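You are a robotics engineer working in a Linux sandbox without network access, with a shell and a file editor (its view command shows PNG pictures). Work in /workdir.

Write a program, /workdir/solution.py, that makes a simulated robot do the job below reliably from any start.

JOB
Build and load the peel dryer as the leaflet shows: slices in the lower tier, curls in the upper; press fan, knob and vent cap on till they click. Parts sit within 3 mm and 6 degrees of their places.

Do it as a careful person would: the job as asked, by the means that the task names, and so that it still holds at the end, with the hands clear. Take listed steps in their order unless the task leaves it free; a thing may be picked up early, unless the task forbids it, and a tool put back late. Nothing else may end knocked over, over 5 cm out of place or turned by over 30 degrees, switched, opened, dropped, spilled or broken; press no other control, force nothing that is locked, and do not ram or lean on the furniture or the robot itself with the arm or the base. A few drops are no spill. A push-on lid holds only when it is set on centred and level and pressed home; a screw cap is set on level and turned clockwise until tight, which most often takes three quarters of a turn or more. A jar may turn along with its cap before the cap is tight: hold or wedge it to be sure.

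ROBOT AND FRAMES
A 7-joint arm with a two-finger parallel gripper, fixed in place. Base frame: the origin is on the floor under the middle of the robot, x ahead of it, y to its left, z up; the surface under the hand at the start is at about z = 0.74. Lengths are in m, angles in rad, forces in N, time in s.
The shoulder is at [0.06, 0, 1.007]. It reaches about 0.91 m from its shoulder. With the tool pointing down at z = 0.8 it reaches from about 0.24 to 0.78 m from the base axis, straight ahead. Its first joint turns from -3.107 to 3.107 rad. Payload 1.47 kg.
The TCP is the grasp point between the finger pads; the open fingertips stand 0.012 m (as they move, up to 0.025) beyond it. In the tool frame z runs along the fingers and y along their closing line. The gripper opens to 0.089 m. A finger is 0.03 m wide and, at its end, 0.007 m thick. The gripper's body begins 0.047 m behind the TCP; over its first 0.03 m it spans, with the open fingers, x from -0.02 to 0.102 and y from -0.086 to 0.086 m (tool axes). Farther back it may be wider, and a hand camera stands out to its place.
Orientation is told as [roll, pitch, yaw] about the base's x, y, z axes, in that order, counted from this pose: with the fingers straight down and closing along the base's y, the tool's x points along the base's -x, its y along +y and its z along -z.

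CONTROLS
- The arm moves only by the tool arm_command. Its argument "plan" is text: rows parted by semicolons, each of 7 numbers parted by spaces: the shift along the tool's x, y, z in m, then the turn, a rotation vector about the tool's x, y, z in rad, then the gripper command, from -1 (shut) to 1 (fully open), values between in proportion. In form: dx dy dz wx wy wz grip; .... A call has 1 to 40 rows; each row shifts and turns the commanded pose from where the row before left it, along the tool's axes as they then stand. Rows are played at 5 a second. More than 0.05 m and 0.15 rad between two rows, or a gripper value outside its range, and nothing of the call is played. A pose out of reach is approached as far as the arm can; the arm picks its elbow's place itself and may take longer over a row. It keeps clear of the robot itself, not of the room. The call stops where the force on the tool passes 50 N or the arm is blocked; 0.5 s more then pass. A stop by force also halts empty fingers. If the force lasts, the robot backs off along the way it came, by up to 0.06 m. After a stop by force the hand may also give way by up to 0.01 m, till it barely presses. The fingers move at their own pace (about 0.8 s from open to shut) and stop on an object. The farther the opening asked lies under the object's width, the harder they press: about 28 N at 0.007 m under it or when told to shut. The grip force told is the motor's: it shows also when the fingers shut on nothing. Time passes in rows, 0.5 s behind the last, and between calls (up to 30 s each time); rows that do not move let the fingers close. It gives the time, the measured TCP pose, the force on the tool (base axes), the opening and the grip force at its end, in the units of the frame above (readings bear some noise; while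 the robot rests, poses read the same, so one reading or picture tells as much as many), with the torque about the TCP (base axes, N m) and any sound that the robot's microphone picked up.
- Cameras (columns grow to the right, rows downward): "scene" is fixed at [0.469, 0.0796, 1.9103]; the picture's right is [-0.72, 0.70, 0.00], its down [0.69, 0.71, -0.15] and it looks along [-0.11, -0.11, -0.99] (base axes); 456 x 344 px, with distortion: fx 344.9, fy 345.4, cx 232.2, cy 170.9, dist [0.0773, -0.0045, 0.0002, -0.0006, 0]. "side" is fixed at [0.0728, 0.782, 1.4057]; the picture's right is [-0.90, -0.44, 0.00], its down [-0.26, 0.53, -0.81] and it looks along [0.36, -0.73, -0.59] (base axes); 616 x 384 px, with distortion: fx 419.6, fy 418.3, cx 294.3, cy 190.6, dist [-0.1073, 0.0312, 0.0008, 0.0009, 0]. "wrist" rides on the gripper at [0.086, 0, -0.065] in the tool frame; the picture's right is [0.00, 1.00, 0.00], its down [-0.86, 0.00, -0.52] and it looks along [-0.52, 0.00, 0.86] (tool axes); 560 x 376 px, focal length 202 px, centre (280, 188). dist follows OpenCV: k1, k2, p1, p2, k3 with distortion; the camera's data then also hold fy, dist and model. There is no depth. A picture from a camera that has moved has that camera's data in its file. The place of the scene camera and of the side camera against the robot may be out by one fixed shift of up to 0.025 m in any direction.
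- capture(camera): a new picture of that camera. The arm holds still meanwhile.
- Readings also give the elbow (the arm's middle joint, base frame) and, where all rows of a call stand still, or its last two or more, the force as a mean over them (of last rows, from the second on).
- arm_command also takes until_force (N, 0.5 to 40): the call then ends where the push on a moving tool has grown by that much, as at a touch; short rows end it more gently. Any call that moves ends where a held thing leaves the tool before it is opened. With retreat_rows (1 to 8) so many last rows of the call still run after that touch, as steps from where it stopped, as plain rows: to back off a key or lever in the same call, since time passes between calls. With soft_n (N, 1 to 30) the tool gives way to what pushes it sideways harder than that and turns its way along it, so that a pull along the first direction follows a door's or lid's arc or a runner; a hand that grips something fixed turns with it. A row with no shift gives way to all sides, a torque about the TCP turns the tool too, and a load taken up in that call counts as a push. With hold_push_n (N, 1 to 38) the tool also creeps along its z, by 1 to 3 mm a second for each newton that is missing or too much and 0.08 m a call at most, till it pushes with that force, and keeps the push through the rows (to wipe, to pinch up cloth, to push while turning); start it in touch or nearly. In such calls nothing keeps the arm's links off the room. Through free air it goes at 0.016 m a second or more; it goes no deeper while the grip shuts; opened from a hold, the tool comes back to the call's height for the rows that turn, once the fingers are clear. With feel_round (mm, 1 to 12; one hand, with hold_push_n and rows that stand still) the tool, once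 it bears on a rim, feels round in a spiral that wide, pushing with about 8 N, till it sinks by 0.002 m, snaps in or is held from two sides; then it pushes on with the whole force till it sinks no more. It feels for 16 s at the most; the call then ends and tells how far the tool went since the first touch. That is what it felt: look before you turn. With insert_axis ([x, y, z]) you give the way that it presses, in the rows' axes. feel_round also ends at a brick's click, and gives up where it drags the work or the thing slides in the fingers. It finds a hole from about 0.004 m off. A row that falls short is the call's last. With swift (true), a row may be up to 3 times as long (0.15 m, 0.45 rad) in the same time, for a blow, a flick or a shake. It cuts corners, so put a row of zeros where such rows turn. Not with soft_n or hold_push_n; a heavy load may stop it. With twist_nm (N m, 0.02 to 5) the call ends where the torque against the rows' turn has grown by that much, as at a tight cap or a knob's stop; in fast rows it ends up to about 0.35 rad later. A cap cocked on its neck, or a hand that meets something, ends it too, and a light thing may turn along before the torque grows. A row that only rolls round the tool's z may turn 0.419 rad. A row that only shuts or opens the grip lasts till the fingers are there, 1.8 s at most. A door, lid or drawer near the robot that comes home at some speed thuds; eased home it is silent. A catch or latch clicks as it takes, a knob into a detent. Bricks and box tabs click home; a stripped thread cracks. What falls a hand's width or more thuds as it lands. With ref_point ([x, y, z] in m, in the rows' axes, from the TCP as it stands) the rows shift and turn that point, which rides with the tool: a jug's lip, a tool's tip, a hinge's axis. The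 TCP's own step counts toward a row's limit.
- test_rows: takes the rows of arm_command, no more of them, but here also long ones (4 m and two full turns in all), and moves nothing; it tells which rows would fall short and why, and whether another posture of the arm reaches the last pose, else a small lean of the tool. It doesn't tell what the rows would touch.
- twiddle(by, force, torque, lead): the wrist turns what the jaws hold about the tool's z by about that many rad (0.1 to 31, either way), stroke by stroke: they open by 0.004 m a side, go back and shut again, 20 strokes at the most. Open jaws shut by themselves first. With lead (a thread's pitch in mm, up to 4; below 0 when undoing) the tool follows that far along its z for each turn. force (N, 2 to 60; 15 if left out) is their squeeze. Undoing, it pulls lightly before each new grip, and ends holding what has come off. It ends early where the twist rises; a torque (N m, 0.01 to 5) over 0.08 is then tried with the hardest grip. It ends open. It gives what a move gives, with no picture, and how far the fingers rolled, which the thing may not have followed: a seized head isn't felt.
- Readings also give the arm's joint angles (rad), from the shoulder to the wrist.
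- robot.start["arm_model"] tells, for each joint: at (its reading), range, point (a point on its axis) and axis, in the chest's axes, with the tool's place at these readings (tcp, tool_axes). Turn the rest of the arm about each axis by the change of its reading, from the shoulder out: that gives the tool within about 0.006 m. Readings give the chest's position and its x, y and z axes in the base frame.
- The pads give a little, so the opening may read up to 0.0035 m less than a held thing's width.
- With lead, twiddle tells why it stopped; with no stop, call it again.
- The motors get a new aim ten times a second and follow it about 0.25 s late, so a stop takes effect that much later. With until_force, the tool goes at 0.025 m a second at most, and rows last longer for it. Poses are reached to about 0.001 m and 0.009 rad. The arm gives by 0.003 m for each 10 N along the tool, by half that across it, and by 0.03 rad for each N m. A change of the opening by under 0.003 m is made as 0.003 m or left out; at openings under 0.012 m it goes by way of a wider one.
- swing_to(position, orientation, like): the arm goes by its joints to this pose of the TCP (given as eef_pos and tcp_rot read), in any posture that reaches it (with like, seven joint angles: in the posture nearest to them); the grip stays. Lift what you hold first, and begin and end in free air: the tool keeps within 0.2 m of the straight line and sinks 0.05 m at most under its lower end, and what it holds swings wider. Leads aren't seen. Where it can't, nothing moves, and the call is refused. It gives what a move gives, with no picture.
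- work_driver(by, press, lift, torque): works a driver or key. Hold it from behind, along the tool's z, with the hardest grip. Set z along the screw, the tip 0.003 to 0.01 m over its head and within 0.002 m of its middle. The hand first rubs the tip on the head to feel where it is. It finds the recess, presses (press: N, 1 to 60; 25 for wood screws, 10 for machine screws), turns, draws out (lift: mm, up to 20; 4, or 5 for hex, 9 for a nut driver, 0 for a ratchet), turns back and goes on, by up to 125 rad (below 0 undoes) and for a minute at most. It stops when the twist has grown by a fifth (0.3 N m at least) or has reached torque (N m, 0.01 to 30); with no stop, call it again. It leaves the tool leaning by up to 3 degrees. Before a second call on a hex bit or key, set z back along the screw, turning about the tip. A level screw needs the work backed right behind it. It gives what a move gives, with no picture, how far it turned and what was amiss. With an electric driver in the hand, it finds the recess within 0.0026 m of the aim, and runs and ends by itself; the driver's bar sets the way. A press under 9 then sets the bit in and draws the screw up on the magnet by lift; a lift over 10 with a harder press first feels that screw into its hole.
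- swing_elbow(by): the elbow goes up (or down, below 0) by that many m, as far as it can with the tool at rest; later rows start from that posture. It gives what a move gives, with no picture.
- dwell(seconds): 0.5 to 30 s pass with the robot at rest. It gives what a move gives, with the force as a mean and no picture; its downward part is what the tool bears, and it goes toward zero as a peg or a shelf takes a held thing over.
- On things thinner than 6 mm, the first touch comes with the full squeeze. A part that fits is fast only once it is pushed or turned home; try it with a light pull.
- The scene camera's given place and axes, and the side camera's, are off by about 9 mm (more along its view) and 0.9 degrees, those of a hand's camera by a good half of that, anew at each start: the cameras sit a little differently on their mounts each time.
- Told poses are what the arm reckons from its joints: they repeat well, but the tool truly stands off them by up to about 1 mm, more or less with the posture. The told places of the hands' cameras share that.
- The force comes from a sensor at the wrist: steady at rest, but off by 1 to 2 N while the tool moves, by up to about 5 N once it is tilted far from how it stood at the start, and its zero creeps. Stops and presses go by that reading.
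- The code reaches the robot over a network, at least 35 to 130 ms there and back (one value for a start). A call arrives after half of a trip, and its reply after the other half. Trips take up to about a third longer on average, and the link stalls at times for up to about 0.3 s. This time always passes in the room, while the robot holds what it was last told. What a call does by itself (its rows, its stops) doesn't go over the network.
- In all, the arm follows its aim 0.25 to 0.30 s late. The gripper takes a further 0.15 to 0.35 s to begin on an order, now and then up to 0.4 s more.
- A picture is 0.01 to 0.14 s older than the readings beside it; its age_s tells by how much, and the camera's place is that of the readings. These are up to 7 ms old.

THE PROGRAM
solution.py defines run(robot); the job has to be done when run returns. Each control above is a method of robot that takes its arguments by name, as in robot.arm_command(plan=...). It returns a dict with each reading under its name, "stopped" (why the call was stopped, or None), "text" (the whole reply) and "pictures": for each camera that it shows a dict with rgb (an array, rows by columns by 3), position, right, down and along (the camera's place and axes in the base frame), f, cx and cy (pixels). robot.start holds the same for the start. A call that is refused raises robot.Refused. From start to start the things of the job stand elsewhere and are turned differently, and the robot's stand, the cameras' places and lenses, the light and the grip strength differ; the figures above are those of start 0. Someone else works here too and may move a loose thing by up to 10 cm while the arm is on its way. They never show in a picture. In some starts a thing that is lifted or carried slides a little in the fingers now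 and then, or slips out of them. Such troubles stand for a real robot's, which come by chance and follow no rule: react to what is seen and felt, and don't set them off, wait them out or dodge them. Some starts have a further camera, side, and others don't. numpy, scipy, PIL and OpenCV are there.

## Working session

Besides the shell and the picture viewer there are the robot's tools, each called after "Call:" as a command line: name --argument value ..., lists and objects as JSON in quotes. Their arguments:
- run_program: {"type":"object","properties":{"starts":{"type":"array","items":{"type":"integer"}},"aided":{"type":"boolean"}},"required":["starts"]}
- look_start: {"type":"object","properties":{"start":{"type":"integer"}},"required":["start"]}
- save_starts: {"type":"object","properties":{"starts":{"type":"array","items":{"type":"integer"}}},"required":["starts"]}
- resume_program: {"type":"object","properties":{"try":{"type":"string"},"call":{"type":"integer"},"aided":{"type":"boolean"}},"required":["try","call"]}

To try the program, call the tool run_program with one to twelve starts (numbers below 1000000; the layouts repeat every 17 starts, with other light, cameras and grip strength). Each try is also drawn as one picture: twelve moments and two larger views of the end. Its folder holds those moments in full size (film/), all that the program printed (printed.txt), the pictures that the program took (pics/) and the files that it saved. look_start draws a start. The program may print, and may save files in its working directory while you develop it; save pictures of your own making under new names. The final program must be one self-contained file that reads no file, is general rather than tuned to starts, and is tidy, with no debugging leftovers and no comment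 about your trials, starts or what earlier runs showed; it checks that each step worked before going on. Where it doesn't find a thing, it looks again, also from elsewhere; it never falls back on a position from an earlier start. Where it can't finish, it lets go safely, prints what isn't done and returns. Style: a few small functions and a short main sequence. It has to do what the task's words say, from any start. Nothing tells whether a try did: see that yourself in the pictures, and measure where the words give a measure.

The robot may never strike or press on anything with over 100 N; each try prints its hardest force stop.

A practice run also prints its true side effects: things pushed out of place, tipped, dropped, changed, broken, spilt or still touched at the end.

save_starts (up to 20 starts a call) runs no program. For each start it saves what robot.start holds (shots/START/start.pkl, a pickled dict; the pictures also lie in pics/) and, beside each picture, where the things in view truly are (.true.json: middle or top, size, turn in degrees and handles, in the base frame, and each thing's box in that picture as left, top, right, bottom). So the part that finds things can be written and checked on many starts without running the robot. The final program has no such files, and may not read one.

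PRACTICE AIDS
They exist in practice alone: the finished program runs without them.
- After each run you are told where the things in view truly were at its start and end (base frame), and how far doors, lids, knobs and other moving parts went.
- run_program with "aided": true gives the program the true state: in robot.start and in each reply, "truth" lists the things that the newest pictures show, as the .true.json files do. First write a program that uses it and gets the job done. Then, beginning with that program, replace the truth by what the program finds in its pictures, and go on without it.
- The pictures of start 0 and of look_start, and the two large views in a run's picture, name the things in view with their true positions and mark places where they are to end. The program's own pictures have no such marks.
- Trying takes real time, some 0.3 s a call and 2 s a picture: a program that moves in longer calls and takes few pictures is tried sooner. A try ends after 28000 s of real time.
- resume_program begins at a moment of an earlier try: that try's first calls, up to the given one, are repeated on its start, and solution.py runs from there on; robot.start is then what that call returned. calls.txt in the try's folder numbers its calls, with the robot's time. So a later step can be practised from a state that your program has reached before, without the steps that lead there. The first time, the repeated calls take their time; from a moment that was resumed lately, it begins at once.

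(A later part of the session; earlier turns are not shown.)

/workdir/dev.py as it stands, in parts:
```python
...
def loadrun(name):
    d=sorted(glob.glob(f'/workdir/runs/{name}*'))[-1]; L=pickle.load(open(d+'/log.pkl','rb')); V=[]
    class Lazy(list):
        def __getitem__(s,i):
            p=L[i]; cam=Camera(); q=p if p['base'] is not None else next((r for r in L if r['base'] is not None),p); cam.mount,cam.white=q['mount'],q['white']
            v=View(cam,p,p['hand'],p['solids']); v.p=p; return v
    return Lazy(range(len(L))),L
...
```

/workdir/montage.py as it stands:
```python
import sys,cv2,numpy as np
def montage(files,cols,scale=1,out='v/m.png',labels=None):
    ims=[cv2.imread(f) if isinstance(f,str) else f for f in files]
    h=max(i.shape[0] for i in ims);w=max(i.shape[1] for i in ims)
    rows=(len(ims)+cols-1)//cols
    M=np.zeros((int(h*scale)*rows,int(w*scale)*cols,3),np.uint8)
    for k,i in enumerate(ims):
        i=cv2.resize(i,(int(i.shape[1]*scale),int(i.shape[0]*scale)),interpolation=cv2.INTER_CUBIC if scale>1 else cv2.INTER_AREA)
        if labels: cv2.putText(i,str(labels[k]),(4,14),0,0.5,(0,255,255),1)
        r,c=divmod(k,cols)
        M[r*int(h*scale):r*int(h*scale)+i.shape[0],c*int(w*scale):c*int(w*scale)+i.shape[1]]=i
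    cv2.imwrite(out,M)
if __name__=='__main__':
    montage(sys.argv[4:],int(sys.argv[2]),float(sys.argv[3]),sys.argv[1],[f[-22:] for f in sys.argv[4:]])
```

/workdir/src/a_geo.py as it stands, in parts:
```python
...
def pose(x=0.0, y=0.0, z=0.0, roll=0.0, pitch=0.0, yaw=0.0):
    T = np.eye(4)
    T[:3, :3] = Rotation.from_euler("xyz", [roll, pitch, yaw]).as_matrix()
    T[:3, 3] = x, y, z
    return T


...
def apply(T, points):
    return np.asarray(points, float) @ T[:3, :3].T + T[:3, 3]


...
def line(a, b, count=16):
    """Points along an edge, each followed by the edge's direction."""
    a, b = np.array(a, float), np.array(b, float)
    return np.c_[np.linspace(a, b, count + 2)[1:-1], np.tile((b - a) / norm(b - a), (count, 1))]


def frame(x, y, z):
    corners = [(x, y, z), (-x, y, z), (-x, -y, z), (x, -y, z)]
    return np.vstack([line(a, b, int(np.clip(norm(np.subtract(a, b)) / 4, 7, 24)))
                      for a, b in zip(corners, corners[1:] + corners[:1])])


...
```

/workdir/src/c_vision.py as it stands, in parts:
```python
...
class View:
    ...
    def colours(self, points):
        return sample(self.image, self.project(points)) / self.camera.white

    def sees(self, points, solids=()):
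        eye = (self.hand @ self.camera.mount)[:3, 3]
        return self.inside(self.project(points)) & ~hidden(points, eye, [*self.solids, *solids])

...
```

```bash
cd /workdir && sed -n 13,45p runs/018_start1/log.txt | cut -c1-200; sed -n 700,770p runs/018_start1/log.txt | cut -c1-220; cat > t.py <<'E'
from dev import *
V,L=loadrun('018_start1')
for i,p in enumerate(L[:40]):
    for t in p['truth'] or []:
        if t['name']=='air filter': print(i,t['centre'],t.get('size'),t.get('yaw'),t.get('box'), {k:v for k,v in t.items() if k not in('name','centre','size','yaw','box')})
E
python t.py
```

```text
STEP filter
  take call 20
    grip plan [0.0, 0.0, 71.8, 0.0, 0.0, -90.0] part [741.2, 131.9, 747.8, 0.0, 0.0, -44.8] cpu 0.1
    pic 10 call 22 t 65.6 [706.5, 95.8, 969.0, -0.2, 0.1, -134.8]
    loose [('slice', 424, 162, 754, 0, 0.83), ('slice', 538, 48, 755, 0, 0.82), ('cap', 706, 180, 748, 0, 0.81), ('slice', 594, -8, 755, 0, 0.79), ('filter', 742, 132, 748, 0, 0.72), ('curl', 498, 189
      grip 24 -> 23.5 0.0
    grip plan [0.0, 0.0, 71.8, 0.0, 0.0, -90.0] part [741.7, 132.2, 747.6, 0.0, 0.0, -44.9] cpu 0.1
    pic 11 call 25 t 71.6 [742.0, 131.7, 865.3, -0.2, 0.1, -134.7]
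    grip plan [0.0, 0.0, 71.8, 0.0, 0.0, -90.0] part [741.8, 132.1, 747.6, 0.0, 0.0, -45.0] cpu 0.1
      move (2.5,) {'until_force': 5} True left [-0.2, 0.1, 0.0] F [0.0, 0.3, -0.1]
      grip 0 -> 8.1 28.3
  seat_part call 30
      heard thud stopped the held thing left the tool; the commanded pose is now the measured one [0.4, 4.2, 1.7] [-0.41, 0.06, -0.01]
   !! travel the part slipped out of the fingers
   !! seat_part the part slipped out of the fingers
  recover call 31
  let_go call 31
      grip 17 -> 16.8 0.1
    pic 12 call 36 t 90.9 [435.9, 284.5, 896.3, 0.0, 11.6, -133.3]
    pic 13 call 38 t 92.3 [494.1, 346.4, 865.8, -0.1, 11.3, -133.4]
    track base [0.7, -0.2, 0.8, -0.0, 0.0, 0.0] 0.84
  inspect 0 built
  take call 38
    grip plan [0.0, 0.0, 71.8, 0.0, 0.0, -90.0] part [741.8, 132.1, 747.6, 0.0, 0.0, -45.0] cpu 0.1
    pic 14 call 40 t 96.1 [706.1, 97.5, 969.1, -0.2, 0.0, -134.9]
    loose [('slice', 423, 161, 755, 0, 0.83), ('slice', 480, 104, 755, 0, 0.83), ('cap', 705, 180, 748, 0, 0.82), ('fan', 566, 333, 747, 0, 0.68), ('curl', 497, 188, 748, 0, 0.68), ('curl', 547, 150, 
    pic 15 call 42 t 100.7 [416.3, 144.4, 1086.9, -0.0, 0.2, -160.9]
    pic 16 call 44 t 102.7 [561.9, 264.9, 1087.0, 0.3, 34.9, -154.6]
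    pic 17 call 46 t 105.1 [339.5, 420.7, 1086.7, -0.1, 35.0, -129.0]
    pic 18 call 48 t 106.7 [137.3, 604.5, 1087.3, 0.1, 34.9, -102.6]
    pic 19 call 50 t 109.5 [52.0, 436.8, 1087.1, 0.2, -0.1, -96.9]
    loose [('slice', 423, 161, 755, 0, 0.88), ('slice', 480, 104, 754, 0, 0.88), ('slice', 538, 47, 753, 0, 0.87), ('cap', 705, 184, 753, 19, 0.86), ('tier', 308, 523, 748, 0, 0.86), ('slice', 593, -8
    pic 20 call 52 t 142.3 [439.9, 8.5, 1086.8, 0.0, -0.2, -178.7]
    pic 203 call 652 t 1652.9 [571.4, -104.5, 818.0, -5.4, 24.6, -106.5]
    grip plan [1.8, 6.8, 30.4, 0.0, 0.0, -105.0] part [571.9, -79.0, 748.9, 25.1, -1.0, -0.5] cpu 1.8
      move (2.5,) {'until_force': 5} True left [0.3, -0.5, 0.2] F [0.5, -0.2, -0.6]
      grip 37.2 -> 38.4 3.8
  seat_part call 657
    pic 204 call 660 t 1670.7 [346.9, 376.3, 960.6, -0.1, -0.1, 179.6]
    held [-1.0, -0.8, 0.0] [0.6, 0.1, -3.4] 0.56 open 38.4 3.8 true [-0.9, -0.1, 0.1]
    track tier [-0.4, -0.0, -0.0, -0.0, -0.0, 0.0] 0.76
      move (5,) {'until_force': 4} True left [0.8, 0.3, 0.0] F [0.3, -0.2, -1.0]
    pic 205 call 662 t 1674.2 [376.7, 376.4, 903.4, 1.1, 1.0, 179.6]
    held [0.0, -0.0, 0.0] [0.0, -0.2, 0.0] 0.67 open 38.4 4.1 true [-0.7, 0.7, 0.4]
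    track tier [0.1, -0.1, -0.0, 0.1, 0.0, -0.1] 0.76
      move (2,) {'until_force': 3} True left [0.4, 0.1, -0.2] F [0.3, -0.1, -1.0]
      move (0.6,) {'until_force': 3} True left [0.2, -0.4, -0.4] F [0.3, -0.1, -0.8]
    lower 0 True [-0.4, -0.1, 3.4, 0.1, -0.1, 0.2]
  let_go call 664
      grip 44.0 -> 44.0 0.0
    pic 206 call 669 t 1686.7 [379.4, 339.1, 997.8, 0.2, 11.3, -133.1]
    pic 207 call 671 t 1688.0 [438.6, 401.2, 967.3, -0.1, 11.3, -133.3]
    track tier [0.0, -0.1, -0.2, -0.1, -0.0, 0.1] 0.77
    found curl [1.4, -2.1, -0.6, 0.0, -0.0, 0.0] 0.79
    found curl [0.1, 0.5, -1.2, 0.0, 0.0, -0.0] 0.76
    found curl [0.2, 0.5, -1.7, 0.0, -0.0, 0.0] 0.76
    found curl [2.2, -0.3, -2.9, 0.0, 0.0, -0.0] 0.74
  inspect 2 built
  take call 671
   !! plan_grip there is no way to grip the curl
   !! plan_grip there is no way to grip the curl
    pic 208 call 673 t 1704.4 [433.0, 77.8, 1060.6, -0.1, 0.0, -169.6]
    pic 209 call 675 t 1706.4 [595.1, 173.0, 1060.1, -0.2, 34.8, -163.9]
    pic 210 call 677 t 1708.8 [400.8, 362.4, 1060.3, 0.1, 34.9, -137.7]
    pic 211 call 679 t 1710.5 [230.2, 576.2, 1059.7, 0.0, 35.0, -111.6]
    pic 212 call 681 t 1712.7 [120.3, 422.7, 1059.9, -0.1, 0.1, -106.0]
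    loose [('cap', 706, 180, 749, 0, 0.84), ('lid', 158, 676, 747, 0, 0.7), ('guard', 420, 652, 741, 0, 0.69), ('curl', 456, 377, 846, 14, 0.69), ('curl', 369, 374, 847, 0, 0.63), ('filter', 530, 289, 757, 0, 0.45)]
   !! plan_grip there is no way to grip the curl
   !! plan_grip there is no way to grip the curl
    pic 213 call 683 t 1744.8 [416.8, 143.1, 1087.0, 0.2, 0.1, -160.8]
    pic 214 call 685 t 1747.7 [561.6, 263.8, 1086.7, 0.1, 35.1, -154.6]
    pic 215 call 687 t 1749.3 [337.8, 421.1, 1087.1, 0.2, 35.2, -128.5]
    pic 216 call 689 t 1750.8 [135.9, 605.0, 1086.8, 0.1, 34.8, -102.9]
    pic 217 call 691 t 1753.0 [51.5, 436.6, 1086.9, 0.0, 0.0, -96.7]
    loose [('cap', 708, 179, 747, 0, 0.84), ('guard', 420, 652, 741, 0, 0.69), ('lid', 159, 676, 748, 0, 0.68), ('curl', 460, 373, 845, 0, 0.65), ('curl', 370, 372, 845, 0, 0.62)]
   !! plan_grip there is no way to grip the curl
   !! plan_grip there is no way to grip the curl
    pic 218 call 693 t 1786.5 [439.6, 9.3, 1087.1, 0.1, -0.2, -178.8]
    pic 219 call 695 t 1788.5 [615.5, 78.5, 1086.9, -0.1, 35.2, -172.9]
    pic 220 call 697 t 1790.9 [452.7, 296.4, 1086.7, 0.1, 34.9, -146.7]
    pic 221 call 699 t 1792.5 [316.8, 533.9, 1087.2, 0.1, 34.7, -120.8]
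    pic 222 call 701 t 1794.5 [184.9, 399.5, 1087.7, 0.0, 0.3, -114.7]
    loose [('cap', 705, 179, 749, 0, 0.84), ('lid', 159, 676, 748, 0, 0.7), ('guard', 420, 652, 741, 0, 0.69), ('curl', 460, 375, 846, 0, 0.66), ('curl', 370, 374, 846, 0, 0.61)]
   !! plan_grip there is no way to grip the curl
    grip plan [-12.0, -12.0, 35.4, 0.0, 50.0, -135.0] part [459.5, 374.5, 845.7, -0.0, -0.0, -44.0] cpu 5.4
    pic 223 call 703 t 1827.7 [296.5, 371.9, 938.8, -0.1, 50.1, -179.2]
    loose [('cap', 705, 182, 749, 0, 0.71), ('curl', 459, 375, 845, 0, 0.7), ('curl', 369, 373, 845, 0, 0.7)]
      grip 49.5 -> 49.3 0.1
    grip plan [-12.0, -12.0, 35.4, 0.0, 50.0, -135.0] part [458.5, 374.6, 845.3, -0.0, 0.0, -44.0] cpu 5.3
    pic 224 call 706 t 1838.5 [407.1, 374.0, 909.8, -0.1, 50.1, -179.2]
   !! plan_grip there is no way to grip the curl
   !! take there is no way to grip the curl
  recover call 706
  let_go call 706
      grip 53.3 -> 53.2 0.1
    pic 225 call 711 t 1851.8 [379.8, 338.7, 997.4, 0.1, 11.6, -133.6]
    pic 226 call 713 t 1853.2 [437.9, 401.1, 966.7, 0.1, 11.3, -133.6]
    track tier [0.5, 0.1, -0.0, 0.0, 0.0, 0.1] 0.76
    found curl [-0.4, 0.3, -1.1, -0.0, 0.0, -0.0] 0.75
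    found curl [0.2, 0.7, -1.0, -0.0, 0.0, -0.0] 0.75
    found curl [1.2, -1.8, -0.3, -0.0, -0.0, 0.0] 0.74
    found curl [1.0, 0.3, -1.4, -0.0, 0.0, -0.0] 0.71
  inspect 4 built
STEP lid
0 [0.742, 0.132, 0.775] [0.008, 0.05, 0.054] -45.0 None {'tilt': 0, 'foot_top_z': [0.748, 0.802]}
1 [0.742, 0.132, 0.775] [0.008, 0.05, 0.054] -45.0 None {'tilt': 0, 'foot_top_z': [0.748, 0.802]}
2 [0.742, 0.132, 0.775] [0.008, 0.05, 0.054] -45.0 None {'tilt': 0, 'foot_top_z': [0.748, 0.802]}
3 [0.742, 0.132, 0.775] [0.008, 0.05, 0.054] -45.0 None {'tilt': 0, 'foot_top_z': [0.748, 0.802]}
4 [0.742, 0.132, 0.775] [0.008, 0.05, 0.054] -45.0 None {'tilt': 0, 'foot_top_z': [0.748, 0.802]}
5 [0.742, 0.132, 0.775] [0.008, 0.05, 0.054] -45.0 None {'tilt': 0, 'foot_top_z': [0.748, 0.802]}
6 [0.742, 0.132, 0.775] [0.008, 0.05, 0.054] -45.0 None {'tilt': 0, 'foot_top_z': [0.748, 0.802]}
7 [0.742, 0.132, 0.775] [0.008, 0.05, 0.054] -45.0 None {'tilt': 0, 'foot_top_z': [0.748, 0.802]}
8 [0.742, 0.132, 0.775] [0.008, 0.05, 0.054] -45.0 None {'tilt': 0, 'foot_top_z': [0.748, 0.802]}
9 [0.742, 0.132, 0.775] [0.008, 0.05, 0.054] -45.0 None {'tilt': 0, 'foot_top_z': [0.748, 0.802]}
10 [0.742, 0.132, 0.775] [0.008, 0.05, 0.054] -45.0 None {'tilt': 0, 'foot_top_z': [0.748, 0.802]}
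11 [0.742, 0.132, 0.775] [0.008, 0.05, 0.054] -45.0 None {'tilt': 0, 'foot_top_z': [0.748, 0.802]}
12 [0.53, 0.29, 0.752] [0.008, 0.05, 0.054] 51.0 None {'tilt': 90, 'foot_top_z': [0.748, 0.756]}
13 [0.53, 0.29, 0.752] [0.008, 0.05, 0.054] 51.0 None {'tilt': 90, 'foot_top_z': [0.748, 0.756]}
14 [0.53, 0.29, 0.752] [0.008, 0.05, 0.054] 51.0 None {'tilt': 90, 'foot_top_z': [0.748, 0.756]}
15 [0.53, 0.29, 0.752] [0.008, 0.05, 0.054] 51.0 None {'tilt': 90, 'foot_top_z': [0.748, 0.756]}
16 [0.53, 0.29, 0.752] [0.008, 0.05, 0.054] 51.0 None {'tilt': 90, 'foot_top_z': [0.748, 0.756]}
17 [0.53, 0.29, 0.752] [0.008, 0.05, 0.054] 51.0 None {'tilt': 90, 'foot_top_z': [0.748, 0.756]}
18 [0.53, 0.29, 0.752] [0.008, 0.05, 0.054] 51.0 None {'tilt': 90, 'foot_top_z': [0.748, 0.756]}
19 [0.53, 0.29, 0.752] [0.008, 0.05, 0.054] 51.0 None {'tilt': 90, 'foot_top_z': [0.748, 0.756]}
20 [0.53, 0.29, 0.752] [0.008, 0.05, 0.054] 51.0 None {'tilt': 90, 'foot_top_z': [0.748, 0.756]}
21 [0.53, 0.29, 0.752] [0.008, 0.05, 0.054] 51.0 None {'tilt': 90, 'foot_top_z': [0.748, 0.756]}
22 [0.53, 0.29, 0.752] [0.008, 0.05, 0.054] 51.0 None {'tilt': 90, 'foot_top_z': [0.748, 0.756]}
23 [0.53, 0.29, 0.752] [0.008, 0.05, 0.054] 51.0 None {'tilt': 90, 'foot_top_z': [0.748, 0.756]}
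24 [0.53, 0.29, 0.752] [0.008, 0.05, 0.054] 51.0 None {'tilt': 90, 'foot_top_z': [0.748, 0.756]}
25 [0.53, 0.29, 0.752] [0.008, 0.05, 0.054] 51.0 None {'tilt': 90, 'foot_top_z': [0.748, 0.756]}
26 [0.53, 0.29, 0.752] [0.008, 0.05, 0.054] 51.0 None {'tilt': 90, 'foot_top_z': [0.748, 0.756]}
27 [0.53, 0.29, 0.752] [0.008, 0.05, 0.054] 51.0 None {'tilt': 90, 'foot_top_z': [0.748, 0.756]}
28 [0.53, 0.29, 0.752] [0.008, 0.05, 0.054] 51.0 None {'tilt': 90, 'foot_top_z': [0.748, 0.756]}
29 [0.53, 0.29, 0.752] [0.008, 0.05, 0.054] 51.0 None {'tilt': 90, 'foot_top_z': [0.748, 0.756]}
30 [0.53, 0.29, 0.752] [0.008, 0.05, 0.054] 51.0 None {'tilt': 90, 'foot_top_z': [0.748, 0.756]}
31 [0.53, 0.29, 0.752] [0.008, 0.05, 0.054] 51.0 None {'tilt': 90, 'foot_top_z': [0.748, 0.756]}
32 [0.53, 0.29, 0.752] [0.008, 0.05, 0.054] 51.0 None {'tilt': 90, 'foot_top_z': [0.748, 0.756]}
33 [0.53, 0.29, 0.752] [0.008, 0.05, 0.054] 51.0 None {'tilt': 90, 'foot_top_z': [0.748, 0.756]}
34 [0.53, 0.29, 0.752] [0.008, 0.05, 0.054] 51.0 None {'tilt': 90, 'foot_top_z': [0.748, 0.756]}
35 [0.53, 0.29, 0.752] [0.008, 0.05, 0.054] 51.0 None {'tilt': 90, 'foot_top_z': [0.748, 0.756]}
36 [0.53, 0.29, 0.752] [0.008, 0.05, 0.054] 51.0 None {'tilt': 90, 'foot_top_z': [0.748, 0.756]}
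37 [0.53, 0.29, 0.752] [0.008, 0.05, 0.054] 51.0 None {'tilt': 90, 'foot_top_z': [0.748, 0.756]}
38 [0.53, 0.29, 0.752] [0.008, 0.05, 0.054] 51.0 None {'tilt': 90, 'foot_top_z': [0.748, 0.756]}
39 [0.53, 0.29, 0.752] [0.008, 0.05, 0.054] 51.0 None {'tilt': 90, 'foot_top_z': [0.748, 0.756]}
```

```bash
cd /workdir && cat > t.py <<'E'
from dev import *
V,L=loadrun('018_start1')
T=pose(530,290,756,yaw=radians(51))
c=[]
for i in range(12,240):
    p=L[i]; eye=(p['hand']@p['mount'])[:3,3]; d=norm(eye-T[:3,3])
    if d<230:
        v=V[i]
        if v.sees(apply(T,frame(27,25,0)[:,:3])).all(): c.append((round(d),i))
c.sort(); print(c)
ims=[]
for d,i in c[:8]:
    v=V[i]; ax=np.arange(-40,40,.25); g=apply(T,np.dstack([*np.meshgrid(ax,-ax),np.zeros((320,320))]))
    im=np.clip(v.colours(g)[...,::-1]*200,0,255).astype(np.uint8).copy()
    for k in range(-30,31,10): cv2.line(im,(160+4*k,0),(160+4*k,8),(0,0,255)); cv2.line(im,(0,160+4*k),(8,160+4*k),(0,0,255))
    cv2.putText(im,f'{i} {d}',(5,315),0,.5,(255,0,0)); ims.append(im)
cv2.imwrite('v/a.png',np.vstack([np.hstack(ims[:4]),np.hstack(ims[4:8])]))
E
python t.py
```

```text
[(165, 185), (195, 145), (205, 191), (206, 109), (225, 119)]Traceback (most recent call last):
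  File "/workdir/t.py", line 17, in <module>
    cv2.imwrite('v/a.png',np.vstack([np.hstack(ims[:4]),np.hstack(ims[4:8])]))
                          ~~~~~~~~~^^^^^^^^^^^^^^^^^^^^^^^^^^^^^^^^^^^^^^^^^^
    return _nx.concatenate(arrs, 0, dtype=dtype, casting=casting)
           ~~~~~~~~~~~~~~~^^^^^^^^^^^^^^^^^^^^^^^^^^^^^^^^^^^^^^^
ValueError: all the input array dimensions except for the concatenation axis must match exactly, but along dimension 1, the array at index 0 has size 1280 and the array at index 1 has size 320
```

View /workdir/v/a.png

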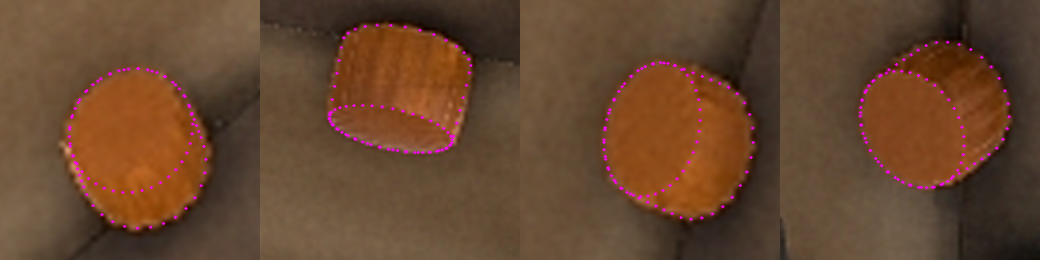

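```bash
cd /workdir && sed -i "s/np.vstack(\[np.hstack(ims\[:4\]),np.hstack(ims\[4:8\])\])/np.hstack(ims[:4])/" t.py && python t.py
```

```text
[(165, 185), (195, 145), (205, 191), (206, 109), (225, 119)]
```

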